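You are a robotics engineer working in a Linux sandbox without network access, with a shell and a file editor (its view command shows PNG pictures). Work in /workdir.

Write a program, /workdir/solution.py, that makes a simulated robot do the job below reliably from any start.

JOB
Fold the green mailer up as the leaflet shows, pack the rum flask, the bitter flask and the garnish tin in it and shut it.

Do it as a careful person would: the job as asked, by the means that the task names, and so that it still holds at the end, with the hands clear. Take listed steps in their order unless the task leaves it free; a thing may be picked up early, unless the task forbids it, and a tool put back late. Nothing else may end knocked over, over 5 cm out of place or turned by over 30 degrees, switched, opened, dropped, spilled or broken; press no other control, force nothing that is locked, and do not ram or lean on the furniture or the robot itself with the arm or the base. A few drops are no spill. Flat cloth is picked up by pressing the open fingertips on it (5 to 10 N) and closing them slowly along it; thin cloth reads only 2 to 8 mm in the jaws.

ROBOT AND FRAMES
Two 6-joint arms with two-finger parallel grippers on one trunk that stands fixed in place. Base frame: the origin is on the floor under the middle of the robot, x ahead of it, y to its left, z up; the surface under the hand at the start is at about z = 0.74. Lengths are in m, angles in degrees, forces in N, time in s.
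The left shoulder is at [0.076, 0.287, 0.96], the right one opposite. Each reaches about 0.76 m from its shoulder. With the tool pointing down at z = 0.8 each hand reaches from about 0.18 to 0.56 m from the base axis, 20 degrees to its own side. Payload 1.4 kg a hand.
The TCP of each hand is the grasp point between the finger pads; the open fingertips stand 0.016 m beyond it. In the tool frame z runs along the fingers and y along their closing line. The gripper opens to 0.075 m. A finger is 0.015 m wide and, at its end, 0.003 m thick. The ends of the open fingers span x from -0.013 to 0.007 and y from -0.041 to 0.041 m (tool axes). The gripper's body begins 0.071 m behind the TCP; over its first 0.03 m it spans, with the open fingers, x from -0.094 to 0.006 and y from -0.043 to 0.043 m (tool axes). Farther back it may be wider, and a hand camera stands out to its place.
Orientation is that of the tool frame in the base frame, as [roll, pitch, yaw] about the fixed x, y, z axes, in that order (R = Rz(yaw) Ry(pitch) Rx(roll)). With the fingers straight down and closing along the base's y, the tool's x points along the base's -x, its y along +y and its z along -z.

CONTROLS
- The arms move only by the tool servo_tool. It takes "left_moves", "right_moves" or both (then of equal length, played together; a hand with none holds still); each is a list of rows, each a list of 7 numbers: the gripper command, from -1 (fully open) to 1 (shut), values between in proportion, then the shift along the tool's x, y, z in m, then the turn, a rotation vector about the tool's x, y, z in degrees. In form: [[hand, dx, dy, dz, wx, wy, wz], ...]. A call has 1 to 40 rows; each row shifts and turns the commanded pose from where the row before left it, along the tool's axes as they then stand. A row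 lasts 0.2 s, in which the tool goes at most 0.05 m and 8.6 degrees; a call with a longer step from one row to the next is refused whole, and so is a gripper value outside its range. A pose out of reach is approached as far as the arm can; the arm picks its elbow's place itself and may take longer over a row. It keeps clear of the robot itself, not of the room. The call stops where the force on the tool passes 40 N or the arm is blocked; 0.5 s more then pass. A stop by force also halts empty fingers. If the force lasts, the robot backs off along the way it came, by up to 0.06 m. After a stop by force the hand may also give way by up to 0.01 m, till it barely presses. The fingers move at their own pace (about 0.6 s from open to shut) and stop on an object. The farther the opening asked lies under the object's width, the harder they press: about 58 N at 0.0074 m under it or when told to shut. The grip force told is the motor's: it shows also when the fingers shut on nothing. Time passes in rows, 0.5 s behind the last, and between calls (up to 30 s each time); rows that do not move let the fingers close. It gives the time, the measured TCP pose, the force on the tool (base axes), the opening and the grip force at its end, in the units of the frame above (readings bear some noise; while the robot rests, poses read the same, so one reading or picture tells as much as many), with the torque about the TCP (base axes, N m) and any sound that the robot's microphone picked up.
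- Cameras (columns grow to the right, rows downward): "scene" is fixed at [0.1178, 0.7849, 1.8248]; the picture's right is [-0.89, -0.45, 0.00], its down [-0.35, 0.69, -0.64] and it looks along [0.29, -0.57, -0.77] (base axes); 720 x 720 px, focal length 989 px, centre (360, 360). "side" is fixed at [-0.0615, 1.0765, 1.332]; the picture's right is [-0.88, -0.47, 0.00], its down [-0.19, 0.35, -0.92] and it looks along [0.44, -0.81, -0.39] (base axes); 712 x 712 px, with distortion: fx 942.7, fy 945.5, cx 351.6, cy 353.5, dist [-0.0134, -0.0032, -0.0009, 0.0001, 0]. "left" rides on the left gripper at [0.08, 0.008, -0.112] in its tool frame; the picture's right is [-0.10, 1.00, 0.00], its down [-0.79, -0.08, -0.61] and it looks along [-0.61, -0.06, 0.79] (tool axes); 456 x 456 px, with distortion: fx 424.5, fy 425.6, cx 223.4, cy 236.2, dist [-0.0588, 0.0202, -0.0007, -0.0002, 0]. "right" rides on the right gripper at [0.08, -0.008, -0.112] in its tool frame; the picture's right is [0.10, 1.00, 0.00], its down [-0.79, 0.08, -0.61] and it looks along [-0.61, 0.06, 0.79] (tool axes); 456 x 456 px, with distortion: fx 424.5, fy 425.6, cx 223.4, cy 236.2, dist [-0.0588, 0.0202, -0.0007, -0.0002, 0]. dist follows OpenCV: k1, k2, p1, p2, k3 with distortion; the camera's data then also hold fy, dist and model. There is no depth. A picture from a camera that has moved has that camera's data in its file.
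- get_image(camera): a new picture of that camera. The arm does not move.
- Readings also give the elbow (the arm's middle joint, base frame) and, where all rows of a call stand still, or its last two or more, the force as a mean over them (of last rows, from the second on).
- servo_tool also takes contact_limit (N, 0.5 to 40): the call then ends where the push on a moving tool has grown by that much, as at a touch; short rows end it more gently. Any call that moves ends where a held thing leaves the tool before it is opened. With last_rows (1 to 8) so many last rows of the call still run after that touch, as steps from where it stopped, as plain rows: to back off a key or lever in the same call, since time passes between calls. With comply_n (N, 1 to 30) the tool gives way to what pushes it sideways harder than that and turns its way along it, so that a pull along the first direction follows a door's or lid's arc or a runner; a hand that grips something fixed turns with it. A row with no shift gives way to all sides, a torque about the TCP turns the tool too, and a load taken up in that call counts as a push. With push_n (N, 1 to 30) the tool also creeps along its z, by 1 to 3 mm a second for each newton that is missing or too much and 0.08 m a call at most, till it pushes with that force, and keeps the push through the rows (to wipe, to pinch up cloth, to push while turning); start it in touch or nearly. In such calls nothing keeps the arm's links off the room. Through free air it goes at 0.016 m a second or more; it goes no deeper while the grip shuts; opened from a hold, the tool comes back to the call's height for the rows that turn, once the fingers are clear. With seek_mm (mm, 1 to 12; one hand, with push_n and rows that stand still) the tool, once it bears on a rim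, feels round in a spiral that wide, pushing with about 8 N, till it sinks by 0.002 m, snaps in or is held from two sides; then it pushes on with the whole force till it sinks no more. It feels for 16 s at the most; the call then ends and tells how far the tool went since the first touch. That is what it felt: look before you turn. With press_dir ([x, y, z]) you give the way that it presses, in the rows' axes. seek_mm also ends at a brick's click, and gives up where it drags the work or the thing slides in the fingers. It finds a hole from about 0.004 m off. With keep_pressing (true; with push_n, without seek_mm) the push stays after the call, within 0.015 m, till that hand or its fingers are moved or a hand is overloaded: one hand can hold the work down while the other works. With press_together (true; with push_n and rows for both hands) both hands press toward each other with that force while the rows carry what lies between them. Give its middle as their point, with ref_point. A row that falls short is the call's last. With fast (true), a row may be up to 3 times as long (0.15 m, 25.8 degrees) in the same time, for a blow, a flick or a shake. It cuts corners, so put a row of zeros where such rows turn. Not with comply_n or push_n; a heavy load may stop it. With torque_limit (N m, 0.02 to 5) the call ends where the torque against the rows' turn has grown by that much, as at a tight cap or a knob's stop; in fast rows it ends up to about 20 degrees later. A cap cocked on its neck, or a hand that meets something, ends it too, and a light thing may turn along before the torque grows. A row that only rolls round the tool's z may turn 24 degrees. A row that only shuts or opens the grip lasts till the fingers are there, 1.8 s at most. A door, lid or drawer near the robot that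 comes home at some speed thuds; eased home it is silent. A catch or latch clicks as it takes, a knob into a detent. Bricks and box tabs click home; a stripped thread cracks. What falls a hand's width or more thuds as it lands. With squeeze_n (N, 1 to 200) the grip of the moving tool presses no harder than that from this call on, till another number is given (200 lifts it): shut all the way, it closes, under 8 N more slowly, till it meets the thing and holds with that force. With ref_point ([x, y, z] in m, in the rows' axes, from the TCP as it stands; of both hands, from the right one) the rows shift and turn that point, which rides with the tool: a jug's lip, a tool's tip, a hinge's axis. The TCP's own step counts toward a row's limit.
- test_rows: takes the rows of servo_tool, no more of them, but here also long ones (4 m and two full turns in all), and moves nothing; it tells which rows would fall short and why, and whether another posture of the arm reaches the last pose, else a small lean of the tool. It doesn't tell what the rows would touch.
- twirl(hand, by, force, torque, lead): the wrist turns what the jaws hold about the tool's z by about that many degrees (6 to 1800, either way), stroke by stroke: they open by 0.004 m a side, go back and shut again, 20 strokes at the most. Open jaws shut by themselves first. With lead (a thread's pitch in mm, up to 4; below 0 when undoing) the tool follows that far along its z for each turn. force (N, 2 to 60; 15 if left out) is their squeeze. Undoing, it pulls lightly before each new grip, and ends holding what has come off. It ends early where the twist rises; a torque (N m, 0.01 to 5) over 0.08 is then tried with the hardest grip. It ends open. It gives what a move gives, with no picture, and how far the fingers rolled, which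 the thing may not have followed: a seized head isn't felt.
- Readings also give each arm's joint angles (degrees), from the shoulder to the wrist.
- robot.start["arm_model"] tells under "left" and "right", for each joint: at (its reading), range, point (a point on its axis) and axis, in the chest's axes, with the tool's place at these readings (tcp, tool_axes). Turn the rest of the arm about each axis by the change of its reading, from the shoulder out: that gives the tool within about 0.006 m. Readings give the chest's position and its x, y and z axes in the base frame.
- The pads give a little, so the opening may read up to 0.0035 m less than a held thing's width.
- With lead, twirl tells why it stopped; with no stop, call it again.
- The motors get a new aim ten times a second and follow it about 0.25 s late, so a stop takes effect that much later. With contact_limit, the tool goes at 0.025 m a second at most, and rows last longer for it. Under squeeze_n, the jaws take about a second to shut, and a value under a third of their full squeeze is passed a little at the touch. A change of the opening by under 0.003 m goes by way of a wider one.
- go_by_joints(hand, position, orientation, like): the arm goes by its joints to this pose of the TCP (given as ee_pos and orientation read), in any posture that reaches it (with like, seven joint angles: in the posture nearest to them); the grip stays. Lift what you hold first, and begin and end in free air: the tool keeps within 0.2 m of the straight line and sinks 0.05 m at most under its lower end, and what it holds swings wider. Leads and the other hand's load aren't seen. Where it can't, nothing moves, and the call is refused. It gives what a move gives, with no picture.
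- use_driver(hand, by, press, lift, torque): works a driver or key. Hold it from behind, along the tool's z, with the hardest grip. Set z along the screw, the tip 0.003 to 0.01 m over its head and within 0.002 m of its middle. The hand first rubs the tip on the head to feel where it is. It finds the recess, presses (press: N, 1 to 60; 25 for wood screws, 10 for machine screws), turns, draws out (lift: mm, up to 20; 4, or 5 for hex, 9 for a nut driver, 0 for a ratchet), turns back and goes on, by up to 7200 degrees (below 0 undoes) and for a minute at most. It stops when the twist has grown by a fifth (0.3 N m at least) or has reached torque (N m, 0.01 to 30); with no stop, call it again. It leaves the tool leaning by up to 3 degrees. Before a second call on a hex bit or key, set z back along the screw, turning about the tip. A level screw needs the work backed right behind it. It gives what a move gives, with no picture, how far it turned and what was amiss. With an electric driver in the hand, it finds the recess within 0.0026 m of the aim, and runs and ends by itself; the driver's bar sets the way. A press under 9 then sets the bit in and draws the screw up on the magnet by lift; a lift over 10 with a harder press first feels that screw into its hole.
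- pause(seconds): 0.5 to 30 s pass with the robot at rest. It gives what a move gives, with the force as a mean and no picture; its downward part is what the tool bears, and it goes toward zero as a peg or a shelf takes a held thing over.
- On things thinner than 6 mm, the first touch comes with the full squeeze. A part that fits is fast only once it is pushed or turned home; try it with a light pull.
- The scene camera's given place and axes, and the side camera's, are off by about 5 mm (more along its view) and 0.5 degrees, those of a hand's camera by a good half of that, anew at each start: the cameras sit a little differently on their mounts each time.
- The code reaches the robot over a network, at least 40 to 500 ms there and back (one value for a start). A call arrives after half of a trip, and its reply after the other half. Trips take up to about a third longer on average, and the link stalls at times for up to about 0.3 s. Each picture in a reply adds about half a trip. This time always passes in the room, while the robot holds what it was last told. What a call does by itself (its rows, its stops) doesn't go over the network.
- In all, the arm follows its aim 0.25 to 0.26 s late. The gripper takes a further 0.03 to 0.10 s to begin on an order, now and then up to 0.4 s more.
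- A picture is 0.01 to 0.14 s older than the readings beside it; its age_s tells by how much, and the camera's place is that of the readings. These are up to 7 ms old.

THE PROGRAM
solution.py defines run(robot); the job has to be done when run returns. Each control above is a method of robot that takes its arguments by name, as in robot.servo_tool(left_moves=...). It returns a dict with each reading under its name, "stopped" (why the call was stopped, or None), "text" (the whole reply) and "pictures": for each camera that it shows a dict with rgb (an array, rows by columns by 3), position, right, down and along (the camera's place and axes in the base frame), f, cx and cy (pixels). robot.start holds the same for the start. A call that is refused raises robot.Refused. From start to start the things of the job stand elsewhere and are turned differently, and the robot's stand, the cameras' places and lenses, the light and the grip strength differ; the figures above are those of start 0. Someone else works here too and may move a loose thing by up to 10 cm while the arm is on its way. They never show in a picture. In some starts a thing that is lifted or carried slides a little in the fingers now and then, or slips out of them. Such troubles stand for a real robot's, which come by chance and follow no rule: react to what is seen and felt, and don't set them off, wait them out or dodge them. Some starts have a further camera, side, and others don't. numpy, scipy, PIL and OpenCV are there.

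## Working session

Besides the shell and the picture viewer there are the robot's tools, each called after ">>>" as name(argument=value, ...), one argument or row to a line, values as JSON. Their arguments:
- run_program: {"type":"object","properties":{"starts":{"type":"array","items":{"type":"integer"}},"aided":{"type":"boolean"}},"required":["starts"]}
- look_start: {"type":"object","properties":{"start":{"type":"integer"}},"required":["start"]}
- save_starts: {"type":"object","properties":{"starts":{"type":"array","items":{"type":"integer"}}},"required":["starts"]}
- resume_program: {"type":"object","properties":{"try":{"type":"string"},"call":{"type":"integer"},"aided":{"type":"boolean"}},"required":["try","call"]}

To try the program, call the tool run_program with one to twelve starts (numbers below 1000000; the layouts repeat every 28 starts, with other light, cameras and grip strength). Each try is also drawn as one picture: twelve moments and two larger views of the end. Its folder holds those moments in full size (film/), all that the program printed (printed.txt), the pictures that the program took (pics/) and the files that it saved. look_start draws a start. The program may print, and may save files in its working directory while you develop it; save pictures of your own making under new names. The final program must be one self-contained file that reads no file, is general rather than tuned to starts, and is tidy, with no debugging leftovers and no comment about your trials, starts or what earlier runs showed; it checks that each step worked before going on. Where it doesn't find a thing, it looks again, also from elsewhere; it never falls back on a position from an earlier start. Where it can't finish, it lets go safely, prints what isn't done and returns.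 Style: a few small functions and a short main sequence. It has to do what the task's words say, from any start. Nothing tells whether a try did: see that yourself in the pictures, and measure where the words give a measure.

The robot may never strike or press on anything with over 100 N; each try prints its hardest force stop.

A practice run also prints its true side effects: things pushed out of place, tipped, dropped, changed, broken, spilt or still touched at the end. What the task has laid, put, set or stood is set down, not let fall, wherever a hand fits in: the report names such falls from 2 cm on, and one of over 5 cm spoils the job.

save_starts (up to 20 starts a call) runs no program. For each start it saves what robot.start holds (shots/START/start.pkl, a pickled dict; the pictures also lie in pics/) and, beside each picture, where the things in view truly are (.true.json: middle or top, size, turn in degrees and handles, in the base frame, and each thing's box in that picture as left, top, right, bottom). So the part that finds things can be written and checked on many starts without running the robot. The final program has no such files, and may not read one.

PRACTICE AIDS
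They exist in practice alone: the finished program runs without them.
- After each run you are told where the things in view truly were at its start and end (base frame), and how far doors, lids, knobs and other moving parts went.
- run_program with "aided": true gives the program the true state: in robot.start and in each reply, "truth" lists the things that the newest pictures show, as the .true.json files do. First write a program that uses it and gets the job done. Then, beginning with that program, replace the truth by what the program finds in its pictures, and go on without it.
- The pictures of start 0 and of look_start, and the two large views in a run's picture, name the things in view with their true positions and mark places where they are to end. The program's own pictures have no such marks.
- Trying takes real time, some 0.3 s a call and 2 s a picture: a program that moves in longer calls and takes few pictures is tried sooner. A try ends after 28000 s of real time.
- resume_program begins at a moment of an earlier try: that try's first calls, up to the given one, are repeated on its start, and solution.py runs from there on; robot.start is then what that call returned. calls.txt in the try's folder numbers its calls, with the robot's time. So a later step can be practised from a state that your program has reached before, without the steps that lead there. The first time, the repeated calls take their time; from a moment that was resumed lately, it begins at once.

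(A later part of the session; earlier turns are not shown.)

```bash
cd /workdir; cat dev/eyes.py dev/goods.py dev/aid.py
```

```text
from goods import *

FLAT = dict.fromkeys(PANELS, 0.0)
WIDE, NARROW = (40, 40, 30, 20, 12, 8, 5, 3, 3, 3), (16, 12, 8, 5, 3, 3)
ROOM = {"left": ((0.16, -0.14, 0.795), (0.62, 0.58, 2)), "right": ((0.16, -0.39, 0.795), (0.62, 0.31, 2))}
PARKS = {"left": [(bearing, 0.27, 20) for bearing in (45, 60, 75, 90)], "right": [(7, 0.24, 30)]}
JOINT_PLAY = np.array([0.08, 0.07, 0.05, 0.15, 0.15, 0.15])
ARM_ERRORS = [0.8, 0.6, 0.6, 3, 3, 3] + [0.3, 0.3, 0.3, 3, 3, 3] + [15, 6, 4]


class Bench(Arms):
    """The arms, their cameras, and what is known of the mailer: its place B and its fold angles."""

    def __init__(self, robot):
        super().__init__(robot)
        pictures = robot.start["pictures"]
        self.told_mount = {h: inv(self.reading(h)) @ camera_pose(pictures[h]) for h in SIDE}
        self.mount, self.scene = dict(self.told_mount), camera_pose(pictures["scene"])
        self.lens = {h: make_view(pictures[h], self.mount[h], hand_parts(np.eye(4), 75), None) for h in SIDE}
        self.lens["scene"] = make_view(pictures["scene"], self.scene, [], None)
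        self.B, self.folds = frame((0.45, 0.1, TABLE)), dict(FLAT)
        self.hold, self.goods, self.eyes, self.packed = None, {}, {}, []

    def travel(self, hand, goal, **options):
        """Goes through free air to the goal by the joints, without dipping, and in a bow where the mailer is in the way."""
        ends = [self.from_aim(hand, T) for T in (self.aim[hand], self.to_aim(hand, goal.pose))]
        a, b = [joints(hand, inv(self.root[hand]) @ T) for T in ends]
        shares = np.linspace(0, 1, 2 + int(abs(b - a).max() / 5))[1:-1]
        poses = [self.root[hand] @ forward(hand, a + (b - a) * t) for t in shares]
        floors = np.interp(shares, (0, 1), [lowest(T) for T in ends])
        outline, width = rims(self.B, self.folds)[0][::3], min(self.grip[hand], goal.width)

        def way(bow):
            return [Spot(frame(Z * max(0, floor - lowest(T)) + np.multiply(bow, np.sin(np.pi * t))) @ T, width)
                    for T, floor, t in zip(poses, floors, shares)]

        def risk(bow):
            return 300 * norm(bow) + sum(max(0, 25 - clearance(s.pose, outline), 12 - 3 * room(hand, s)) ** 2 for s in way(bow))
        bow = min(product((0, -0.03, -0.06, -0.1), (0,), (0, 0.04, 0.08)), key=risk)
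        self.go(hand, *way(bow), goal, step=48, turn=8.4, **options)

    def view(self, camera, noise):
        picture = self.robot.get_image(camera=camera)["pictures"][camera]
        hands, pose = {h: self.pose(h) for h in SIDE}, self.scene
        if camera in SIDE:
            hands[camera] = self.from_aim(camera, camera_pose(picture) @ inv(self.told_mount[camera]))
            pose = hands[camera] @ self.mount[camera]
        return make_view(picture, pose, [p for h in SIDE for p in arm_parts(h, hands[h], self.width(h))], noise)

    def sees(self, hand, T, outline):
        """How many points of the mailer's silhouette the hand's camera would see from pose T."""
        return in_sight(self.lens[hand]._replace(pose=T @ self.mount[hand]), outline)

    def look(self, *loose):
        """Measures anew where the mailer lies and how far the folds named stand up."""
        outline = rims(self.B, self.folds)[0]
        if self.folds["back"] > 15:
            loose = sorted({*loose, "back", "lid"})
        views = [self.view("scene", (0.1, 1.5))] + [self.view(h, (0.5, 2) if self.spot[h].load.any() else (0.2, 1))
                                                    for h in SIDE if self.sees(h, self.pose(h), outline) > 25]
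        slack = {"place": 8, "yaw": 3, **{name: 12 if name in loose else 1.5 for name in self.folds if name != "base"}}
        seen = fit(views, self.B, self.folds, slack, NARROW)
        if seen.share < 0.6:
            tries = [fit(views, B, self.folds, slack, WIDE) for B in (self.B, search(views[0], self.B, self.folds, 180))]
            seen = max(seen, *tries, key=lambda f: cover(views, f.B, f.folds))
        for name in loose:
            others = [{**seen.folds, name: a} for a in range(-45, 130, 12)]
            folds = max(others, key=lambda f: cover(views, seen.B, f) - abs(f[name] - seen.folds[name]) / 100)
            if cover(views, seen.B, folds) > cover(views, seen.B, seen.folds) + 4:
                seen = fit(views, seen.B, folds, slack, NARROW)
        self.seen = seen  #D
        if seen.share < 0.4:
            raise Bump("the mailer is not clearly in view")
        self.B = seen.B
        self.folds.update({name: seen.folds[name] for name in loose})


def park(A, *hands):
    """Takes these hands aside, to where their cameras and the scene camera together see most of the mailer."""
    def aside(hand, bearing, radius, lean):
        place = (0.06, 0.3 * SIDE[hand], 0.94) + radius * rot(Z, bearing) @ X
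        x, y, _ = apply(A.B, 0.04 * Y) - place
        heading = np.clip(np.degrees(np.arctan2(y, x)), bearing - 112, bearing + 112)
        return eased(hand, frame(place, rot(Z, heading) @ attitude(-lean, 0, 180)), 4)
    outline = rims(A.B, A.folds)[0]
    for hand in hands:
        T = max((aside(hand, *numbers) for numbers in PARKS[hand]),
                key=lambda T: A.sees(hand, T, outline) + 1.3 * in_sight(masked(A.lens["scene"], arm_parts(hand, T, 75)), outline))
        if norm(gap(T, A.spot[hand].pose)) > 8:
            A.travel(hand, Spot(T, 75))


def viewpoints(A, hand, B, count=12):
    """Poses in postures as unlike as can be, from which that hand's camera sees much of the blank's outline."""
    away = unit([*(B[:2, 3] - (0.06, 0.3 * SIDE[hand])), 0])
    outline, poses = rims(B, FLAT)[0], []
    for *angles, height, short in product(range(-45, 46, 15), range(-40, 31, 14), range(-190, 11, 50), (0.1, 0.2), (0, 0.12)):
        R = rot(Z, np.degrees(np.arctan2(-away[0], away[1]))) @ attitude(*angles)
        sight, eye = R @ (-0.5, 0, 0.87), R @ (0.08, 0, -0.112)
        T = frame(apply(B, 0.05 * Y) - short * away - eye + sight * (height + eye[2]) / sight[2], R)
        if sight[2] < -0.6 and margin(hand, T) > 6 and joints(hand, T)[2] > 42:
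            corners, (low, high) = np.vstack(hand_parts(T, 75)), ROOM[hand]
            if ((low < corners) & (corners < high)).all() and A.sees(hand, T, outline) > 110:
                poses.append(T)
    qs = np.array([joints(hand, T) for T in poses]).reshape(-1, 6)
    apart, chosen = norm((qs[:, None] - qs) * (2, 2, 2, 1, 1, 0.5), axis=2), [0][:len(poses)]
    while len(chosen) < min(count, len(poses)):
        chosen.append(apart[chosen].min(0).argmax())
    return [poses[i] for i in sorted(chosen, key=lambda i: qs[i, 5])]


def find_blank(A):
    """Finds the flat blank in the scene picture, clearing the view with the left arm if need be."""
    for bearing in (None, 90, -50):
        if bearing:
            A.travel("left", Spot(frame((0.06, 0.3, 0.97), rot(Z, bearing)) @ frame(0.27 * X, attitude(0, 0, 180)), 75))
        view = A.view("scene", (0.5, 5))
        seen = fit([view], search(view, A.B, FLAT, 180), FLAT, {"place": 30, "yaw": 5}, WIDE)
        if seen.share > 0.85 and seen.count > 200:
            A.B = seen.B
            return seen
    raise Trouble("the flat mailer is not in view")


def survey(A, hand, B):
    """Looks at the blank from many sides; gives the joint readings, where the camera truly was, and the weights."""
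    shots = []
    for T in viewpoints(A, hand, B):
        A.travel(hand, Spot(T, 75), settle=3)
        view = A.view(hand, (9, 30))
        seen = fit([view], B, FLAT, {"place": 0.01, "yaw": 0.01}, WIDE)
        q, eye = joints(hand, view.pose @ inv(A.mount[hand])), seen.poses[0]
        if seen.share > 0.85 and seen.count > 60:
            J = jacobian(hand, q, eye[:3, 3]) * JOINT_PLAY
            J = np.vstack([eye[:3, :3].T @ J[3:], eye[:3, :3].T @ np.radians(J[:3]) * 1000])
            weights = np.linalg.cholesky(inv(inv(seen.information) / 4 + J @ J.T)).T
            shots.append((hand, q, inv(B) @ eye, weights))
    park(A, hand)
    return shots


def adjust(A, B, shots):
    """Fits the blank's place, the trunk's lean and each arm's joint offsets, camera mount and root to the shots."""
    def errors(x):
        A.B = B @ nudge(np.r_[0, 0, x[:3], 0])
        trunk = frame(0.96 * Z) @ nudge(np.r_[x[3], x[4] - 0.83, 0, 0, 0, 0]) @ frame(-0.96 * Z)
        for h, y in zip(SIDE, x[5:].reshape(2, 15)):
            A.offsets[h], A.mount[h], A.root[h] = y[:6], A.told_mount[h] @ nudge(y[6:12]), trunk @ frame(y[12:] / 1000)
        misses = [weights @ gap(A.B @ eye, A.root[h] @ forward(h, q + A.offsets[h]) @ A.mount[h]) for h, q, eye, weights in shots]
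        return np.r_[np.ravel(misses), x / np.r_[1, 25, 25, 0.3, 0.3, ARM_ERRORS, ARM_ERRORS]]
    x = least_squares(errors, least_squares(errors, np.zeros(35), max_nfev=8).x, loss="soft_l1", f_scale=2, max_nfev=8).x
    print('adjust', x[:5].round(1), x[5:20].round(1), x[20:].round(1), 'rms', errors(x).std().round(2))  #D
    return np.median(abs(errors(x)))


def calibrate(A):
    """Measures the arms' and the cameras' errors against the flat blank, which must lie still meanwhile."""
    A.take_stock(*SIDE)
    start = A.pose("right")
    A.go("right", Spot(frame(Y * max(0, -0.35 - start[1, 3])) @ start, 75), step=48)
    park(A, "right")
    for _ in range(3):
        before = find_blank(A)
        shots = [survey(A, h, before.B) for h in SIDE]
        view = A.view("scene", (0.02, 0.2))._replace(pose=before.poses[0])
        after = fit([view], before.B, FLAT, {"place": 30, "yaw": 5}, WIDE)
        print('moved', gap(before.B, after.B).round(1), round(after.share, 2), after.count, [len(s) for s in shots])  #D
        if after.share > 0.8 and norm(gap(before.B, after.B) * (4, 4, 4, 1, 1, 1)) < 4 and min(map(len, shots)) >= 5:
            if adjust(A, before.B, sum(shots, [])) < 1.5:
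                A.scene = A.B @ inv(before.B) @ before.poses[0]
                return True
    raise Trouble("the cameras could not be matched with the arms")
from vision import *

BOARD, WOOD = 0.75, (185, 145, 90)
Good = namedtuple("Good", "width cap place likeness parts")
BODY, LABEL = ((-20, 20), (-33, 33), (2, 19)), ((-15, 15), (-18, 18), (20, 20))
GOODS = {"rum flask": Good(42, 20, -55, 0.35, [((70, 27, 10), BODY), ((34, 36, 32), LABEL)]),
         "bitter flask": Good(42, 20, 55, 0.6, [((172, 34, 14), BODY), ((46, 58, 36), LABEL)]),
         "garnish tin": Good(48, 0, 0, 0.6, [((205, 168, 24), ((-23, 23), (-42, 42), (1, 18)))])}


def tones(rgb):
    """Brightness, redness and yellowness, on scales that a change of light only shifts."""
    return np.log(np.float32(rgb) + 12) @ np.float32([(0, 2, 0), (0.5, -2, 1.2), (0, 0, -1.2)])


def corners(box):
    return np.array(list(product(*box))) / 1000


def middle(name, I):
    return I @ frame(Y * GOODS[name].cap / 2000)


def match(view, good, I, reach, cell, yaws):
    """How well (1 at best) and where the good's likeness fits the view, within reach of I and at these turns."""
    top, eye, n, half = I[:3, 3] + 0.02 * Z, view.pose[:3, 3], int(0.064 / cell), int(reach / cell)
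    seen, clear = (top_view(view, image, top, half + n, cell) for image in (tones(view.rgb), view.clear))
    seen = (seen - np.median(seen[clear >= clear.max()], axis=0)) * clear[..., None]
    found = []
    for yaw in yaws:
        turned, likeness = I @ frame(R=rot(Z, yaw)), np.full((2 * n + 1, 2 * n + 1, 3), WOOD, np.uint8)
        for colour, box in good.parts:
            rays = apply(turned, corners(box)) - eye
            shadow = (eye + rays * (top[2] - eye[2]) / rays[:, 2:] - top)[:, :2] / cell + n
            cv2.fillConvexPoly(likeness, cv2.convexHull(np.int32(np.round(shadow * 8))), colour, shift=3)
        around = cv2.dilate(np.float32((likeness != WOOD).any(2)), np.ones((3, 3)), iterations=round(0.008 / cell))
        likeness = cv2.GaussianBlur(tones(likeness) - tones(WOOD), (0, 0), 0.7)
        misfit = cv2.matchTemplate((seen ** 2).sum(2), around, cv2.TM_CCORR) - 2 * cv2.matchTemplate(seen, likeness, cv2.TM_CCORR)
        _, best, _, spot = cv2.minMaxLoc(-misfit / (likeness ** 2).sum())
        found.append((best, frame([*(np.array(spot) - half) * cell, 0]) @ turned))
    return max(found, key=lambda f: f[0])


def yellowness(view, I):
    """How yellow the view is where a flask at I would have its cap."""
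    points = apply(I, corners((range(-6, 7, 3), range(41, 54, 3), (14,))))
    pixels = np.float32(project(view.K, view.pose, points))[None]
    return cv2.remap(tones(view.rgb)[..., 2], pixels, None, cv2.INTER_LINEAR).mean()


def spot_good(view, good, near, reach, doubt=1.0):
    """The frame of the good's body, +y toward any cap, on the level of `near` and within reach of it; or None."""
    I = match(view, good, frame(near), reach, 0.004, range(0, 180, 15))[1]
    I = match(view, good, I, 0.012, 0.002, range(-16, 17, 4))[1]
    score, I = match(view, good, I, 0.004, 0.001, range(-3, 4))
    print('spot', good.place, round(score, 2), I[:3, 3].round(3), round(yellowness(view, I) - yellowness(view, I @ frame(R=rot(Z, 180))), 2))  #D
    return max(I, I @ frame(R=rot(Z, 180)), key=lambda F: yellowness(view, F)) if score > good.likeness * doubt else None
from eyes import *
import eyes,goods,pickle,os,glob,sys
import warnings;warnings.simplefilter('ignore')
np.set_printoptions(suppress=True,linewidth=200)
NAMES={'front':'front wall','back':'back wall','lid':'lid','flap':'tuck flap'}
for s in('left ','right '): NAMES.update({s+'front ear':s+'front ear',s+'back ear':s+'back ear',s+'wing':s+'lid wing',s+'outer':s+'outer wall',s+'top':s+'wall top',s+'inner':s+'inner wall'})
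def dry(r): return type(r).__name__=='Dry'
def things(truth): return {t['name']:t for t in truth or []}
def true_folds(truth):
    t=things(truth); return {k:t['green mailer '+v]['now'] for k,v in NAMES.items() if 'green mailer '+v in t}
def true_box(truth,full=False):
    t=things(truth);f=true_folds(truth);F=panel_frames(f);P=[];Q=[];
    if len([n for n in f if PANELS[n][0]=='base'])+('green mailer' in t)<2: return None
    if 'green mailer' in t: P.append([0,0,1.4]);Q.append(t['green mailer']['centre'])
    for n in f:
        par,pt,out,poly=PANELS[n];p=par
        while p!='base' and p in f: p=PANELS[p][0]
        if p!='base': continue
        poly=np.array(poly);P.append(apply(F[n],[*(poly.min(0)+poly.max(0))/2,0]));Q.append(t['green mailer '+NAMES[n]]['centre'])
    full=full and len(P)>3 and np.linalg.svd(P-np.mean(P,0))[1][1]>25
    P=np.array(P)/1000;Q=np.array(Q);p,q=P-P.mean(0),Q-Q.mean(0)
    if full:
        R=Rotation.align_vectors(q,p)[0].as_matrix();return frame(Q.mean(0)-R@P.mean(0),R)
    R=rot(Z,np.degrees(np.arctan2((p[:,0]*q[:,1]-p[:,1]*q[:,0]).sum(),(p[:,:2]*q[:,:2]).sum())))
    return frame([*(Q.mean(0)-R@P.mean(0))[:2],TABLE],R)
def short(n): return n.replace('left ','l').replace('right ','r').replace(' ear','E').replace('front','fr').replace('back','bk')
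def nums(v,k=0): return ' '.join(('%.*f'%(k,x)).replace('-0','0') if round(x,k)==0 else '%.*f'%(k,x) for x in v)
def truth_of(A): return getattr(A.robot,'truth',None)
def log(*a):
    with open('log.txt','a') as g: print(*a,file=g)
def where():
    f,o=sys._getframe(),[]
    while f:
        if os.path.basename(f.f_code.co_filename) in('hold.py','fold.py','pack.py','solution.py','exp.py','main.py') and f.f_code.co_name not in('run','persist','confirm','<lambda>','go'): o.append('%s:%d'%(f.f_code.co_name,f.f_lineno))
        f=f.f_back
    return '' if not o else '<'.join(o[:2]) if o[0].split(':')[0] in('hover','pin','unpin','reach_behind_lid') else o[0]
def states(f):
    out=[]
    with open(f,'rb') as g:
        try:
            while True: out.append(pickle.load(g))
        except EOFError: return out
def recall(run,call,start='*'):
    return [v for v in states(glob.glob('/workdir/runs/%03d_start%s/state.pkl'%(run,start))[0]) if v['calls']<=call][-1]|{'calls':call}
class Logged:
    def __init__(s,robot): s.r=robot;s.start=robot.start;s.Refused=robot.Refused;s.truth=robot.start.get('truth');s.told={};s.fresh={}
    def __getattr__(s,n):
        def f(**k):
            A=s.A
            with open('state.pkl','ab') as g: pickle.dump({k:v for k,v in A.__dict__.items() if k not in('robot','last','lens','seen')}|{'truth':s.truth,'next':n,'where':where(),'last':{k:v for k,v in A.last.items() if k not in('pictures','truth')}},g)
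            r=getattr(s.r,n)(**k);A.calls+=1
            if n!='get_image': s.fresh={}
            s.fresh.update(things(r.get('truth')));s.truth=list(s.fresh.values())
            if n=='servo_tool' and hasattr(A,'W'): A.last=r;s.rep([h for h in SIDE if h+'_moves' in k],r)
            return r
        return f
    def rep(s,hands,r):
        A=s.A;B=A.B;T=true_box(s.truth,True);o=['#%d'%A.calls,where()]
        for h in hands: o.append('%s[%s]e[%s]F[%s]w%.1f'%(h[0],nums(A.tip(h,B)),nums(A.tip(h,B)-apply(inv(B)@A.spot[h].pose,TIP)*1000),nums(B[:3,:3].T@r[h+'_wrist_force']),A.width(h)))
        for n,v in true_folds(s.truth).items():
            if abs(v-s.told.get(n,0))>1.5: s.told[n]=v;o.append('%s=%.0f'%(short(n),v))
        if T is not None:
            D=gap(B,A.W@T)
            if abs(D[3:]).max()>2.5 or abs(D[:3]).max()>1.5: o.append('box[%s|%s]'%(nums(D[3:]),nums(D[:3])))
        o+=[l[:170].upper() for l in r['text'].split('\n') if 'heard' in l or 'short by' in l]+[r['stopped'] or '']
        log(*o)
def watch(A,fix):
    plain=Bench.look
    def look(A,*loose):
        want=dict(A.folds);plain(A,*loose);tr=truth_of(A);T=true_box(tr);f=true_folds(tr);S=A.seen
        o=['  look',where(),'v%d n%d sh%.2f'%(len(S.poses),S.count,S.share)]
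        if T is not None:
            D=gap(A.W@T,A.B)[[3,4,2]];o.append('err[%s]'%nums(D,1))
            if fix and(abs(D)>(4,4,2)).any(): A.B=A.W@T;o.append('FIXB')
        for n in want:
            if n in loose or n in('back','lid') and want['back']>15 or abs(f.get(n,want[n])-want[n])>4:
                o.append('%s%s:%.0f>%.0f(%.0f)/%s'%('' if n in loose or n in('back','lid') else '!',short(n),want[n],S.folds[n],S.spread.get(n,0),'%.0f'%f[n] if n in f else '?'))
                if fix and n in f and abs(f[n]-A.folds[n])>6: A.folds[n]=f[n];o.append('FIX')
        log(*o)
    Bench.look=look
def setup(robot,resume=None,fix=False):
    if dry(robot): return robot.arms()
    L=Logged(robot);A=Bench.__new__(Bench);eyes.print=goods.print=log
    if resume:
        t=robot.start.get('clock') or robot.start['taken'];p=robot.start['left_ee_pos']
        st=min((v|{'file':f} for f in glob.glob('/workdir/runs/%03d_start*/state.pkl'%resume) for v in states(f)[::-1]),key=lambda v:abs(v['last']['clock']-t)*.0001+norm(np.subtract(v['last']['left_ee_pos'],p))+norm(np.subtract(v['last']['right_ee_pos'],robot.start['right_ee_pos'])))
        ff=st.pop('file');A.__dict__.update(st);A.robot=L;A.last=robot.start;log('resume at',st['calls'],st['where'])
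        import viz;P=viz.start(0)['pictures'];A.lens={h:make_view(P[h],A.mount[h],hand_parts(np.eye(4),75),None) for h in SIDE};L.A=A
        P=viz.start(int(ff[ff.index('start')+5:].split('/')[0])%28)['pictures'];A.lens['scene']=make_view(P['scene'],A.scene,[],None)
    else:
        A.__init__(L);A.calls=0;L.A=A;calibrate(A);T=true_box(truth_of(A));A.W=np.eye(4) if T is None else A.B@inv(T);log('world',gap(np.eye(4),A.W).round(1),A.last['clock'])
        A.jaws('left',75,0)
    watch(A,fix);return A

def drive(robot,resume=None,fix=False,stop=99,stage=None,before=None,skip=()):
    import main,pack,hold
    main.print=lambda *a:(print(*a),log(*a))
    A=setup(robot,resume,fix)
    if not resume: A.stage=1
    if stage is not None: A.stage=stage
    if before: before(A)
    try:
        while A.stage<min(stop,len(main.JOBS)):
            if A.stage in skip: A.stage+=1;continue
            A.last=A.robot.pause(seconds=.5);log('== stage',A.stage,main.JOBS[A.stage][0],'call',A.calls,'t %.0f'%A.last['clock'])
            main.persist(A,*main.JOBS[A.stage]);A.stage+=1
    except Trouble as e: main.print('TROUBLE',A.stage,e)
    A.last=A.robot.pause(seconds=.5);log('== end',A.stage,'call',A.calls);return A

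def layout(robot):
    import viz
    t=things(robot.start.get('truth'));p=np.array(robot.start['right_ee_pos'])
    return min(range(28),key=lambda i:sum(norm(np.subtract(v['centre'],t[n]['centre'])) if n in t else .01 for n,v in viz.truth(i).items() if n in('green mailer',*GOODS)))
```

```bash
cd /workdir; sed -n '/== stage 2/,$p' runs/070_start119/log.txt | cut -c1-260 | head -70
```

```text
== stage 2 crease the front wall call 62 t 132
#63 ratchet:29 l[-35 -87 59]e[0 0 -1]F[0 0 1]w75.1 
  look ratchet:30 v3 n684 sh0.98 err[-0.6 0.4 0.1] fr:0>0(1)/0
#67 ratchet:34 l[-35 -87 9]e[0 1 0]F[0 -1 2]w75.1 
#68 ratchet:35 l[-36 -88 3]e[-1 0 4]F[2 -1 27]w74.6 
#69 ratchet:36 l[-37 -92 2]e[-2 -4 3]F[3 4 32]w74.7 
#70 ratchet:37 l[-36 -89 4]e[-1 -4 5]F[2 1 20]w71.5 stopped in row 2 (left hand): the force on the tool passed its limit at 45 N (the readings are from after the stop); the commanded pose is now the measured one
While trying to crease the front wall: stopped in row 2 (left hand): the force on the tool passed its limit at 45 N (the readings are from after the stop); the commanded pose is now the measured one.
#73 get_clear:20 l[-35 -86 5]e[0 2 1]F[1 1 2]w74.8 
#74 get_clear:21 l[-35 -91 95]e[0 0 0]F[-1 1 -2]w74.9 
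#75 get_clear:20 r[507 -126 188]e[0 0 0]F[0 2 0]w75.1 
#76 get_clear:21 r[531 -134 272]e[2 -1 0]F[-1 0 -2]w75.1 
#77  l[-341 -157 184]e[-1 -2 0]F[2 1 -1]w74.9 
#78  r[499 -126 186]e[0 -1 1]F[1 0 1]w75.1 
  look  v3 n1060 sh0.83 err[0.4 1.0 0.1] fr:0>9(2)/0
#82 ratchet:29 l[-35 -89 60]e[0 -2 0]F[-1 -1 2]w74.9 
  look ratchet:30 v3 n681 sh0.98 err[-0.5 0.3 0.0] fr:9>1(1)/0
#86 ratchet:34 l[-35 -87 9]e[0 0 0]F[0 0 2]w74.9 
#87 ratchet:35 l[-37 -88 3]e[-2 -1 4]F[2 -2 27]w74.8 
#88 ratchet:36 l[-36 -88 5]e[-1 -1 5]F[2 2 20]w74.9 stopped in row 3 (left hand): the force on the tool passed its limit at 44 N (the readings are from after the stop); the commanded pose is now the measured one
While trying to crease the front wall: stopped in row 3 (left hand): the force on the tool passed its limit at 44 N (the readings are from after the stop); the commanded pose is now the measured one.
#91 get_clear:20 l[-35 -87 5]e[0 0 0]F[0 0 2]w74.8 
#92 get_clear:21 l[-35 -90 94]e[0 1 -1]F[-2 -1 -1]w74.8 
#93 get_clear:20 r[499 -127 185]e[0 0 0]F[0 1 0]w75.1 
#94 get_clear:21 r[523 -134 267]e[1 1 -1]F[-1 -2 -2]w75.1 
#95  l[-340 -156 184]e[0 0 0]F[3 0 -1]w74.8 
#96  r[499 -126 185]e[0 -1 0]F[0 -3 -1]w75.1 
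  look  v3 n1060 sh0.84 err[0.8 1.1 0.0] fr:1>8(2)/0
#100 ratchet:29 l[-34 -86 62]e[1 1 2]F[0 1 2]w74.8 
  look ratchet:30 v3 n677 sh0.98 err[-0.9 0.4 0.1] fr:8>1(1)/0
#104 ratchet:34 l[-34 -87 11]e[1 0 2]F[0 0 2]w74.8 
#105 ratchet:35 l[-35 -88 3]e[0 0 4]F[2 -2 25]w74.9 
#106 ratchet:36 l[-36 -92 2]e[-1 -5 3]F[2 4 32]w74.9 
#107 ratchet:37 l[-37 -97 1]e[-2 -12 2]F[4 -3 31]w58.6 box[1 -4 0|0 0 0] 
#108 ratchet:39 l[-34 -72 17]e[1 1 -3]F[-1 -5 6]w45.2 fr=10 
#109 ratchet:40 l[-34 -83 27]e[1 -9 7]F[0 -2 8]w74.1 
#110 ratchet:41 l[-34 -87 31]e[1 0 1]F[1 1 -1]w74.8 
  look ratchet:43 v3 n614 sh0.97 err[0.3 0.0 0.1] fr:8>11(1)/10
#114 ratchet:34 l[-34 -87 9]e[1 0 1]F[0 3 -2]w74.8 
#115 ratchet:35 l[-36 -88 3]e[-1 -1 4]F[4 -5 26]w74.5 
#116 ratchet:36 l[-35 -91 3]e[0 -3 2]F[2 3 25]w74.7 
#117 ratchet:37 l[-35 -88 4]e[0 -3 3]F[0 -2 8]w66.7 stopped in row 4 (left hand): the force on the tool passed its limit at 40 N (the readings are from after the stop); the commanded pose is now the measured one
While trying to crease the front wall: stopped in row 4 (left hand): the force on the tool passed its limit at 40 N (the readings are from after the stop); the commanded pose is now the measured one.
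#120 get_clear:20 l[-36 -90 4]e[0 -1 0]F[0 0 1]w75.1 
#121 get_clear:21 l[-36 -90 93]e[0 0 -1]F[1 1 -4]w75.1 
#122 get_clear:20 r[498 -131 185]e[0 0 0]F[0 0 1]w75.1 
#123 get_clear:21 r[523 -139 268]e[1 0 0]F[-2 -1 -2]w75.1 
#124  l[-341 -157 184]e[1 -1 0]F[1 0 -2]w75.1 
#125  r[499 -131 186]e[0 0 1]F[1 2 1]w75.1 
  look  v3 n1067 sh0.93 err[0.3 0.8 0.0] fr:11>11(1)/10
#129 ratchet:29 l[-34 -87 60]e[1 1 0]F[-1 0 1]w75.1 
  look ratchet:30 v3 n670 sh0.99 err[-0.8 0.1 0.1] fr:11>11(1)/10
#133 ratchet:34 l[-35 -88 9]e[0 0 1]F[0 0 2]w75.1 
#134 ratchet:35 l[-37 -89 2]e[-2 -2 3]F[4 -6 28]w74.7 
#135 ratchet:36 l[-37 -93 2]e[-2 -6 2]F[3 3 36]w74.8 
#136 ratchet:37 l[-38 -98 1]e[-3 -13 1]F[3 -2 32]w61.2 fr=7 box[2 -4 0|0 0 -1] 
#137 ratchet:39 l[-37 -93 5]e[-2 -19 -17]F[5 -5 21]w59.6 fr=10 box[2 -4 0|0 0 -1] stopped in row 2 (left hand): the force on the tool passed its limit at 43 N (the readings are from after the stop); the commanded pose is now the measured one
While trying to crease the front wall: stopped in row 2 (left hand): the force on the tool passed its limit at 43 N (the readings are from after the stop); the commanded pose is now the measured one.
#140 get_clear:20 l[-37 -94 6]e[0 0 0]F[2 -1 3]w74.8 box[2 -4 0|0 0 -1] 
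#141 get_clear:21 l[-36 -93 96]e[0 0 0]F[-1 0 -3]w74.8 box[2 -4 0|0 0 -1] 
#142 get_clear:20 r[500 -131 186]e[0 0 0]F[2 0 1]w75.1 box[2 -4 0|0 0 -1] 
#143 get_clear:21 r[523 -139 268]e[0 0 -1]F[0 -3 -3]w75.1 box[2 -4 0|0 0 -1] 
#144  l[-341 -155 184]e[-1 -1 0]F[2 -1 -2]w74.8 box[2 -4 1|0 0 -1] 
#145  r[500 -131 185]e[0 0 0]F[1 0 1]w75.1 box[2 -4 0|0 0 -1] 
  look  v3 n1050 sh0.91 err[0.4 0.8 0.0] fr:11>11(1)/10
#149 ratchet:29 l[-34 -85 61]e[1 2 1]F[-1 0 2]w74.8 
  look ratchet:30 v3 n671 sh0.99 err[-0.3 0.3 0.1] fr:11>10(1)/10
#153 ratchet:34 l[-34 -86 10]e[1 1 1]F[-1 2 0]w74.8 
#154 ratchet:35 l[-36 -88 3]e[-1 -1 4]F[2 0 25]w74.9 
#155 ratchet:36 l[-36 -92 2]e[-1 -5 2]F[2 2 36]w74.9 
```

```bash
cd /workdir; sed -n '/== stage 17/,$p' runs/070_start121/log.txt | cut -c1-240 | head -70
```

```text
== stage 17 fold the tuck flap call 508 t 1131
#509 take_flap:230 l[-416 15 185]e[-2 0 1]F[-2 4 1]w74.9 
  look take_flap:231 v3 n687 sh0.96 err[1.5 1.0 0.0] bk:87>87(1)/? lid:1>1(1)/? flap:9>2(1)/? !lbkE:94>94(1)/90 !router:83>86(1)/90 !rtop:89>89(1)/81 !rinner:90>90(2)/98
#513 take_flap:235 l[-59 42 256]e[-3 0 1]F[-4 -4 -4]w56.0 
#514 take_flap:236 l[-1 63 199]e[-1 0 3]F[-1 0 0]w56.0 
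#515 take_flap:237 l[-1 63 198]e[-1 0 2]F[2 3 2]w1.9 lid=0 
#516 crease_flap:272 l[1 42 176]e[1 0 4]F[2 0 1]w1.9 lid=4 flap=86 box[2 9 1|0 0 0] 
#518 crease_flap:275 l[0 49 189]e[0 2 1]F[-4 -2 0]w1.9 lid=2 flap=52 box[3 7 1|0 0 0] 
#519 leave_flap:244 l[0 48 188]e[0 1 0]F[1 0 1]w55.8 flap=49 box[3 7 0|0 0 0] 
#520 leave_flap:245 l[-15 10 234]e[-2 1 0]F[2 1 -1]w55.8 box[3 7 0|0 0 0] 
#521 leave_flap:246 l[-417 14 185]e[-1 1 0]F[1 -1 1]w74.8 box[2 6 0|0 0 0] 
  look crease_flap:277 v3 n678 sh0.94 err[0.9 1.4 -0.4] bk:87>87(1)/? lid:1>1(1)/? flap:52>49(2)/? !lbkE:94>94(1)/90 !router:83>85(1)/90 !rtop:89>89(1)/81 !rinner:90>90(2)/98
== stage 18 shut the lid call 525 t 1171
  look shut:291 v3 n674 sh0.94 err[1.1 1.7 -0.3] bk:87>87(1)/? lid:1>1(1)/? flap:49>49(2)/? !lbkE:94>94(1)/90 !router:83>85(1)/90 !rtop:89>89(1)/81 !rinner:90>90(2)/98
#529 shut:293 l[-91 63 239]e[-1 2 1]F[-2 -2 -2]w58.0 
#530 shut:294 l[-1 60 214]e[-1 1 -1]F[5 3 2]w58.0 
#531 shut:296 l[-2 3 155]e[-2 3 1]F[-5 -4 2]w58.1 bk=91 lid=22 flap=80 
#532 shut:298 l[-3 3 106]e[-3 3 0]F[-2 -5 7]w58.2 lid=36 flap=124 
#533 shut:298 l[-1 6 88]e[-1 14 -1]F[2 3 6]w58.2 flap=135 
#534 shut:298 l[1 0 77]e[1 18 7]F[2 4 4]w58.2 lid=33 flap=120 box[-1 -9 1|0 0 -1] 
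#535 shut:299 l[-1 -3 87]e[-1 19 8]F[-3 -1 19]w72.5 lid=16 flap=87 box[0 -10 1|-1 0 0] 
#536 shut:300 l[-2 -5 82]e[-2 21 9]F[1 0 27]w72.5 box[0 -10 1|0 0 0] 
#537 shut:301 l[0 -56 94]e[0 8 1]F[3 2 1]w70.4 lid=13 flap=79 box[0 -67 1|0 0 0] 
#538 shut:302 l[-1 -38 78]e[-1 29 12]F[-4 3 21]w71.6 lid=46 box[1 -63 25|-25 0 1] 
#540 shut:304 l[-1 -67 125]e[-1 1 -1]F[0 1 -1]w70.1 lid=16 flap=56 box[2 -73 1|0 0 1] 
#541 shut:305 l[-421 6 185]e[-2 1 0]F[-1 2 0]w74.9 lwing=66 box[-18 -62 0|0 0 0] 
  look shut:306 v3 n576 sh0.69 err[1.1 0.0 -0.5] fr:88>91(1)/? bk:90>91(1)/? lid:90>25(1)/? !lbkE:94>94(1)/90 !lwing:90>91(1)/66 !rwing:83>83(1)/88 !router:83>83(1)/90 !rtop:89>89(1)/82
  look shut:291 v3 n599 sh0.86 err[0.2 0.2 -0.4] bk:91>90(1)/? lid:25>22(1)/? flap:90>58(2)/? !lbkE:94>94(1)/90 !lwing:90>90(1)/66 !rwing:83>83(1)/88 !router:83>84(1)/90 !rtop:89>89(1)/82
#548 shut:293 l[-92 -12 219]e[-2 0 0]F[2 2 0]w58.0 lid=20 
#549 shut:294 l[-1 2 189]e[-1 0 2]F[0 1 1]w58.0 
#550 shut:296 l[1 6 153]e[1 7 0]F[-3 -1 0]w58.0 flap=88 
#551 shut:298 l[0 15 104]e[0 15 -3]F[-1 -1 3]w58.1 flap=132 ltop=94 linner=87 
#552 shut:298 l[1 13 90]e[1 21 1]F[-2 0 2]w58.0 flap=127 
#553 shut:298 l[3 4 81]e[3 22 10]F[3 5 9]w58.5 lid=22 flap=92 ltop=95 box[-1 -10 1|0 0 0] 
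#554 shut:299 l[1 3 89]e[1 25 9]F[-4 -1 24]w72.8 lid=7 lwing=70 box[0 -10 2|-2 0 1] 
#555 shut:300 l[-1 0 83]e[-1 26 10]F[-1 1 32]w72.9 box[0 -10 1|0 0 0] 
#556 shut:301 l[1 -54 93]e[1 10 1]F[2 3 2]w70.1 lid=13 flap=88 box[3 -64 1|0 0 3] 
#557 shut:302 l[-1 -47 89]e[-1 20 22]F[-2 -1 6]w70.2 lid=22 box[2 -65 6|-5 0 3] stopped in row 9 (left hand): the force on the tool passed its limit at 40 N (the readings are from after the stop); the commanded pose is now the measured one
While trying to shut the lid: stopped in row 9 (left hand): the force on the tool passed its limit at 40 N (the readings are from after the stop); the commanded pose is now the measured one.
#560 get_clear:20 l[0 -47 90]e[0 0 0]F[0 -1 3]w74.8 flap=80 box[2 -64 6|-5 0 3] 
#561 get_clear:21 l[-1 -53 178]e[-1 0 -1]F[-3 -1 -1]w74.9 lid=13 flap=63 box[3 -64 1|0 0 3] 
#562 get_clear:20 r[342 -237 183]e[0 0 -1]F[0 1 0]w74.5 box[3 -64 1|0 0 3] 
#563 get_clear:21 r[360 -255 265]e[0 -1 -2]F[-1 -1 -2]w74.5 box[3 -64 1|0 0 3] 
#564  l[-402 65 182]e[-1 -1 -2]F[-2 4 1]w74.9 box[2 -65 0|0 0 3] 
#565  r[341 -237 185]e[0 -1 0]F[1 -1 2]w74.5 box[3 -65 0|0 0 3] 
  look  v3 n442 sh0.91 err[0.1 -1.2 -0.4] fr:91>90(1)/? bk:90>90(1)/? lid:90>23(2)/? flap:90>61(2)/? !lbkE:94>94(2)/90 !lwing:90>90(1)/71 !ltop:88>88(1)/94 !rwing:83>83(1)/88 !router:83>84(1)/90 !rtop:89>89(1)/82 !rinner:90>90(1)/98
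  look shut:291 v2 n419 sh0.90 err[-1.4 -0.9 -0.3] bk:90>90(1)/? lid:23>22(2)/? flap:61>62(2)/? !lbkE:94>94(2)/90 !lwing:90>90(1)/71 !ltop:88>88(1)/94 !rwing:83>83(1)/88 !router:83>84(1)/90 !rtop:89>89(1)/82 !rinner:90>90(2)/98
#571 shut:293 l[-91 -16 215]e[-1 0 0]F[-1 0 -1]w57.9 lid=21 
#572 shut:294 l[-1 -1 183]e[-1 -1 1]F[1 0 1]w57.9 
#573 shut:296 l[-1 5 153]e[-1 5 -1]F[-3 -2 0]w57.9 flap=86 
#574 shut:298 l[0 15 102]e[0 15 -4]F[-2 -1 3]w58.4 flap=133 
#575 shut:298 l[0 13 88]e[0 21 -1]F[2 3 4]w58.0 flap=127 
#576 shut:298 l[2 5 81]e[2 23 10]F[1 4 11]w58.4 flap=93 linner=85 box[1 -8 1|0 0 0] 
#577 shut:299 l[0 5 88]e[0 27 8]F[-2 1 25]w72.7 lid=6 box[1 -8 1|0 0 0] 
#578 shut:300 l[-2 4 83]e[-2 29 10]F[1 0 33]w72.7 box[1 -8 1|0 0 0] 
#579 shut:301 l[8 -43 93]e[8 22 1]F[4 6 -1]w71.5 lid=14 flap=88 box[5 -49 1|0 0 -7] 
#580 shut:302 l[3 -38 80]e[3 30 14]F[1 -4 38]w71.4 lid=22 flap=90 box[5 -49 4|-3 0 -7] 
#582 shut:304 l[10 -51 124]e[10 16 -2]F[2 4 -3]w71.4 lid=-4 flap=88 box[11 -47 15|12 -1 -11] 
#583 shut:305 l[-397 151 185]e[-1 0 1]F[-1 2 1]w75.0 lwing=91 box[-29 -55 -23|25 -7 -31] 
While trying to shut the lid: the mailer is not clearly in view.
#587 get_clear:20 l[-397 151 186]e[0 0 0]F[0 0 -1]w75.0 box[-29 -55 -22|26 -7 -31] 
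#588 get_clear:21 l[-414 149 271]e[0 1 -1]F[0 0 -2]w75.0 lid=11 flap=64 box[-29 -54 -22|26 -7 -32] 
#589 get_clear:20 r[331 -188 185]e[0 -1 0]F[1 2 0]w74.5 box[-29 -54 -22|26 -7 -32] 
#590 get_clear:21 r[352 -205 267]e[2 -1 -1]F[-2 -2 -2]w74.5 box[-29 -55 -22|26 -8 -31] 
#591  l[-396 150 185]e[0 -2 1]F[2 -4 -1]w75.0 box[-28 -54 -22|26 -8 -31] 
#592  r[331 -186 187]e[-1 0 2]F[0 -1 1]w74.5 box[-28 -54 -22|27 -8 -31] 
TROUBLE 18 the mailer is not clearly in view
== end 18 call 596
```

```bash
cd /workdir; for s in 19 8 112 115 116 122; do echo "--- $s"; sed -n '/== stage 18/,$p' runs/070_start$s/log.txt | cut -c1-150 | grep -v '^== '; done
```

```text
--- 19
  look shut:291 v3 n689 sh0.89 err[-0.2 -1.9 -0.2] bk:86>86(1)/? lid:3>3(1)/? flap:50>50(1)/? !lbkE:95>95(1)/90 !lwing:96>96(1)/91 !router:105>105(1)/
#653 shut:293 l[-89 55 238]e[1 -1 0]F[2 3 1]w57.7 
#654 shut:294 l[1 56 214]e[1 1 0]F[5 4 1]w57.7 box[0 3 0|0 0 0] 
#655 shut:296 l[-1 2 153]e[-1 3 0]F[-4 -3 1]w57.7 bk=91 lid=23 flap=79 
#656 shut:298 l[-3 0 108]e[-3 0 1]F[-2 -6 5]w57.8 lid=41 flap=117 
#657 shut:298 l[-3 -8 89]e[-3 0 0]F[3 -2 7]w58.1 lid=57 flap=121 
#658 shut:298 l[-2 -17 70]e[-2 1 -1]F[-1 -1 1]w58.0 lid=74 flap=117 
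#659 shut:299 l[0 -21 78]e[0 1 -1]F[0 -1 5]w69.4 fr=84 flap=99 box[0 3 1|0 1 0] 
#660 shut:300 l[-1 -23 73]e[-1 3 0]F[3 2 14]w69.4 lid=78 flap=97 box[0 3 1|0 1 0] 
#661 shut:301 l[0 -59 93]e[0 6 0]F[2 3 0]w69.4 lid=68 flap=99 box[1 -5 -1|0 0 0] 
#662 shut:302 l[-3 -63 75]e[-3 4 8]F[2 -4 25]w72.1 lid=78 flap=97 box[1 -5 -1|0 0 0] 
#664 shut:304 l[0 -66 126]e[0 1 0]F[0 0 -2]w72.4 box[0 -4 -1|0 0 0] 
#665 shut:305 l[-470 -22 185]e[1 0 1]F[-1 1 1]w75.0 box[0 -4 0|0 0 0] 
  look shut:306 v3 n701 sh0.89 err[0.7 -2.5 -0.6] fr:90>87(1)/? bk:90>91(0)/? lid:90>79(1)/? !lbkE:95>95(1)/90 !lwing:96>96(1)/91 !router:105>105(1)/9
  look shut:291 v3 n626 sh0.88 err[0.4 -2.7 -0.6] bk:91>90(0)/? lid:79>79(1)/? flap:90>90(1)/? !lbkE:95>95(1)/90 !lwing:96>96(1)/91 !router:105>105(1)
#672 shut:293 l[-89 -93 69]e[1 1 1]F[0 1 0]w58.0 
#673 shut:294 l[-1 -41 66]e[-1 2 4]F[-1 -4 5]w58.0 box[11 37 0|1 0 2] 
#674 shut:296 l[2 6 153]e[2 7 -1]F[-1 -1 0]w58.0 lid=74 box[11 43 1|0 -1 1] 
#675 shut:298 l[4 17 101]e[4 17 -6]F[-3 -2 0]w58.0 box[11 43 1|0 -1 1] 
#676 shut:298 l[3 3 86]e[3 12 -3]F[2 2 0]w58.0 box[11 43 1|0 -1 1] 
#677 shut:298 l[3 -7 73]e[3 11 3]F[2 2 2]w58.2 lid=76 box[10 42 -1|0 0 1] 
#678 shut:299 l[2 -17 79]e[2 5 0]F[-3 -1 4]w72.7 lid=78 box[10 42 -1|0 0 1] 
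#679 shut:300 l[2 -17 76]e[2 9 3]F[1 -1 19]w72.6 box[10 42 -1|0 0 1] 
#680 shut:301 l[0 -62 93]e[0 2 0]F[2 1 0]w72.6 box[10 42 -1|0 0 1] 
#681 shut:302 l[2 -70 64]e[2 -2 -2]F[-2 -1 0]w72.6 box[10 42 -1|0 0 1] 
#683 shut:304 l[1 -67 127]e[1 0 0]F[0 0 -2]w72.6 box[10 42 -1|0 0 1] 
#684 shut:305 l[-471 -19 185]e[1 2 1]F[0 1 0]w72.6 box[10 42 0|0 0 1] 
  look shut:306 v3 n592 sh0.88 err[0.8 -3.9 -0.6] fr:87>89(1)/? bk:90>91(1)/? lid:90>80(1)/? !lwing:96>96(1)/91 !router:105>105(1)/90 !rtop:90>90(2)/8
--- 8
  look shut:291 v2 n618 sh0.85 err[0.0 3.1 0.3] bk:87>87(1)/? lid:2>2(1)/? flap:48>48(1)/? !ltop:93>93(1)/87 !rwing:96>96(1)/92 !router:99>98(1)/90
#590 shut:293 l[-89 58 239]e[1 -1 1]F[-3 -3 -2]w57.8 box[0 -3 0|0 0 0] 
#591 shut:294 l[0 57 216]e[0 0 1]F[5 2 1]w57.8 
#592 shut:296 l[-1 2 154]e[-1 3 1]F[-4 -2 1]w57.8 bk=91 lid=21 flap=82 box[0 -3 1|0 0 -1] 
#593 shut:298 l[-2 1 107]e[-2 1 0]F[-2 -4 6]w58.5 lid=38 flap=121 box[0 -3 1|0 0 0] 
#594 shut:298 l[-1 -7 89]e[-1 1 0]F[3 -1 8]w58.4 lid=54 flap=124 box[0 -3 1|0 0 0] 
#595 shut:298 l[0 -16 71]e[0 3 0]F[1 0 3]w58.4 lid=71 flap=121 box[0 -3 1|0 1 0] 
#596 shut:299 l[0 -20 80]e[0 2 1]F[-2 -1 6]w70.3 fr=84 lid=68 flap=99 
#597 shut:300 l[1 -25 69]e[1 1 -4]F[1 3 4]w70.3 lid=85 flap=93 
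#598 shut:301 l[1 -64 93]e[1 1 1]F[3 1 -1]w70.2 box[0 -3 -1|0 0 0] 
#599 shut:302 l[1 -69 65]e[1 -2 -2]F[-5 -1 2]w70.2 lid=90 flap=89 box[0 -3 -1|0 0 0] 
#601 shut:304 l[0 -68 126]e[0 0 0]F[-1 0 -2]w70.2 box[0 -3 -1|0 0 0] 
#602 shut:305 l[-518 -65 186]e[0 0 1]F[-2 2 -1]w74.8 
  look shut:306 v2 n692 sh0.88 err[1.0 1.4 0.0] fr:89>91(1)/84 bk:90>91(0)/? lid:90>86(1)/? !rwing:96>96(1)/92 !router:99>97(1)/90
--- 112
  look shut:291 v2 n721 sh0.94 err[-2.1 2.9 0.0] bk:92>92(1)/? lid:-6>-6(2)/? flap:54>54(1)/? !lwing:93>92(1)/87 !rfrE:82>82(1)/90 !router:94>93(1)/90
#557 shut:293 l[-90 61 237]e[0 -1 0]F[-3 -2 -2]w57.8 box[2 -3 0|0 0 0] 
#558 shut:294 l[-1 62 212]e[-1 0 -1]F[2 1 3]w57.8 
#559 shut:296 l[-1 1 154]e[-1 2 0]F[4 3 3]w58.1 bk=91 lid=24 flap=79 
#560 shut:298 l[-2 -2 107]e[-2 -2 0]F[-2 -7 9]w58.6 lid=41 flap=118 box[2 -3 1|0 0 0] 
#561 shut:298 l[-3 -10 89]e[-3 -2 1]F[-2 -4 8]w58.6 lid=57 flap=120 ltop=92 box[2 -3 1|0 0 0] 
#562 shut:298 l[-2 -18 68]e[-2 1 -3]F[2 -1 1]w58.6 lid=76 lwing=89 box[2 -3 1|0 -1 0] 
#563 shut:299 l[-1 -22 78]e[-1 0 -2]F[-3 -1 5]w69.9 fr=85 lid=73 flap=99 box[3 -1 1|0 -1 0] 
#564 shut:300 l[0 -25 69]e[0 1 -4]F[-1 1 4]w70.6 lid=85 flap=93 box[3 -2 1|0 -1 0] 
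#565 shut:301 l[-1 -64 92]e[-1 0 -1]F[-4 -2 1]w70.2 
#566 shut:302 l[0 -69 64]e[0 -1 -2]F[1 1 3]w70.3 lid=91 flap=88 
#568 shut:304 l[-1 -68 125]e[-1 -1 -2]F[0 0 -1]w70.2 
#569 shut:305 l[-468 -32 183]e[0 -1 -2]F[-3 2 0]w74.9 
  look shut:306 v3 n602 sh0.95 err[-0.6 2.5 0.1] fr:89>89(1)/? bk:90>92(1)/? lid:90>86(1)/? !louter:96>95(1)/90 !rfrE:82>82(1)/90 !router:94>93(1)/90
--- 115
  look shut:291 v3 n673 sh0.94 err[-0.2 1.3 0.2] bk:88>88(1)/? lid:0>0(1)/? flap:51>51(1)/? !lbkE:97>97(1)/90 !router:96>95(1)/90 !rtop:90>90(1)/83 !r
#537 shut:293 l[-88 59 239]e[2 0 1]F[-3 -3 -3]w58.1 
#538 shut:294 l[1 58 213]e[1 0 0]F[5 3 2]w58.1 
#539 shut:296 l[0 3 155]e[0 4 1]F[-5 -4 1]w58.1 bk=91 lid=20 flap=82 
#540 shut:298 l[-1 4 107]e[-1 4 0]F[-3 -5 5]w58.4 lid=36 flap=123 
#541 shut:298 l[-1 -3 89]e[-1 6 0]F[5 0 6]w58.4 lid=50 flap=128 
#542 shut:298 l[0 -11 73]e[0 7 2]F[2 1 2]w58.4 lid=65 flap=126 
#543 shut:299 l[0 -18 79]e[0 4 -1]F[-2 -1 7]w72.8 lid=67 flap=102 
#544 shut:300 l[1 -22 70]e[1 4 -3]F[-3 2 6]w72.6 fr=84 lid=82 flap=95 
#545 shut:301 l[1 -60 93]e[1 4 1]F[1 2 0]w72.1 lid=67 flap=100 box[1 -11 1|0 0 -1] 
#546 shut:302 l[1 -66 66]e[1 1 -1]F[0 0 3]w72.1 lid=89 flap=90 box[0 -12 -1|0 0 0] 
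#548 shut:304 l[1 -68 126]e[1 -1 -1]F[0 0 -1]w72.0 box[0 -11 -1|0 0 0] 
#549 shut:305 l[-416 14 185]e[1 0 1]F[-2 2 2]w75.1 box[0 -11 0|0 0 -1] 
  look shut:306 v3 n633 sh0.93 err[1.1 -0.2 0.0] fr:88>89(1)/? bk:90>91(1)/? lid:90>88(1)/? !lbkE:97>97(2)/90 !router:96>94(1)/90 !rtop:90>90(1)/83 !r
--- 116
  look shut:291 v3 n770 sh0.90 err[0.1 1.4 0.2] bk:87>87(0)/? lid:2>2(1)/? flap:47>47(1)/? !lbkE:95>95(1)/90 !lwing:91>91(1)/86 !router:95>93(1)/90
#538 shut:293 l[-91 57 238]e[-1 -2 0]F[1 1 1]w57.8 
#539 shut:294 l[-1 57 215]e[-1 0 0]F[5 5 2]w57.8 
#540 shut:296 l[-1 1 155]e[-1 2 1]F[-4 -5 1]w57.8 bk=91 lid=22 flap=77 
#541 shut:298 l[-4 -1 111]e[-4 -1 4]F[-1 -5 9]w58.5 lid=43 flap=104 box[-1 4 1|0 0 0] 
#542 shut:298 l[-4 -12 90]e[-4 -3 1]F[-3 -6 7]w58.4 lid=62 lwing=88 box[-1 4 2|-1 0 0] 
#543 shut:298 l[-1 -17 71]e[-1 1 0]F[2 1 2]w57.9 fr=85 lid=76 flap=98 box[-1 9 1|1 0 -1] 
#544 shut:299 l[1 -21 78]e[1 1 -2]F[-3 0 3]w70.4 box[-1 8 1|1 0 0] 
#545 shut:300 l[2 -24 69]e[2 2 -4]F[0 3 4]w70.5 lid=86 flap=92 box[0 8 1|1 0 0] 
#546 shut:301 l[1 -64 93]e[1 1 0]F[2 2 0]w70.1 box[0 8 0|0 0 0] 
#547 shut:302 l[2 -70 64]e[2 -2 -2]F[2 1 0]w70.1 lid=91 flap=89 box[0 8 0|0 0 0] 
#549 shut:304 l[1 -68 125]e[1 -1 -2]F[-1 0 -2]w70.1 box[-1 8 -1|0 0 0] 
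#550 shut:305 l[-411 1 184]e[0 -1 0]F[0 0 0]w75.2 box[-1 8 0|0 0 0] 
  look shut:306 v3 n733 sh0.94 err[0.5 0.3 -0.1] fr:89>88(1)/? bk:90>91(0)/? lid:90>88(1)/? !lbkE:95>95(2)/90 !router:95>93(1)/90
--- 122
  look shut:291 v3 n745 sh0.90 err[-0.4 2.1 0.2] bk:87>86(1)/? lid:3>3(1)/? flap:49>50(1)/? !lbkE:96>96(1)/90 !router:95>93(1)/90 !rtop:90>90(1)/86
#536 shut:293 l[-91 55 237]e[-1 -2 -1]F[-3 -3 -3]w57.5 
#537 shut:294 l[0 55 213]e[0 0 -1]F[4 3 2]w57.5 
#538 shut:296 l[-1 2 154]e[-1 3 0]F[1 0 3]w57.5 bk=91 lid=21 flap=82 
#539 shut:298 l[-3 0 106]e[-3 0 0]F[-1 -5 5]w57.7 lid=38 flap=121 
#540 shut:298 l[-3 -8 89]e[-3 0 0]F[4 -2 8]w58.3 lid=54 flap=125 
#541 shut:298 l[-2 -16 70]e[-2 2 -1]F[1 0 2]w58.2 lid=71 flap=123 
#542 shut:299 l[-1 -21 78]e[-1 1 -2]F[-2 -2 6]w71.8 fr=84 lid=70 flap=99 
#543 shut:300 l[-1 -25 68]e[-1 1 -4]F[-1 3 6]w71.9 lid=84 flap=94 
#544 shut:301 l[0 -62 91]e[0 3 -1]F[3 2 0]w71.8 lid=71 flap=99 
#545 shut:302 l[0 -67 65]e[0 1 -2]F[1 1 3]w71.9 lid=90 flap=90 
#547 shut:304 l[-1 -67 124]e[-1 0 -2]F[1 0 -1]w71.8 box[1 -3 -1|0 0 0] 
#548 shut:305 l[-417 7 182]e[-1 1 -2]F[-1 1 1]w74.9 
  look shut:306 v3 n739 sh0.94 err[0.3 1.4 -0.1] fr:89>88(1)/? bk:90>91(0)/? lid:90>93(11)/? !lbkE:96>96(2)/90 !router:95>93(1)/90 !rtop:90>90(1)/86
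```

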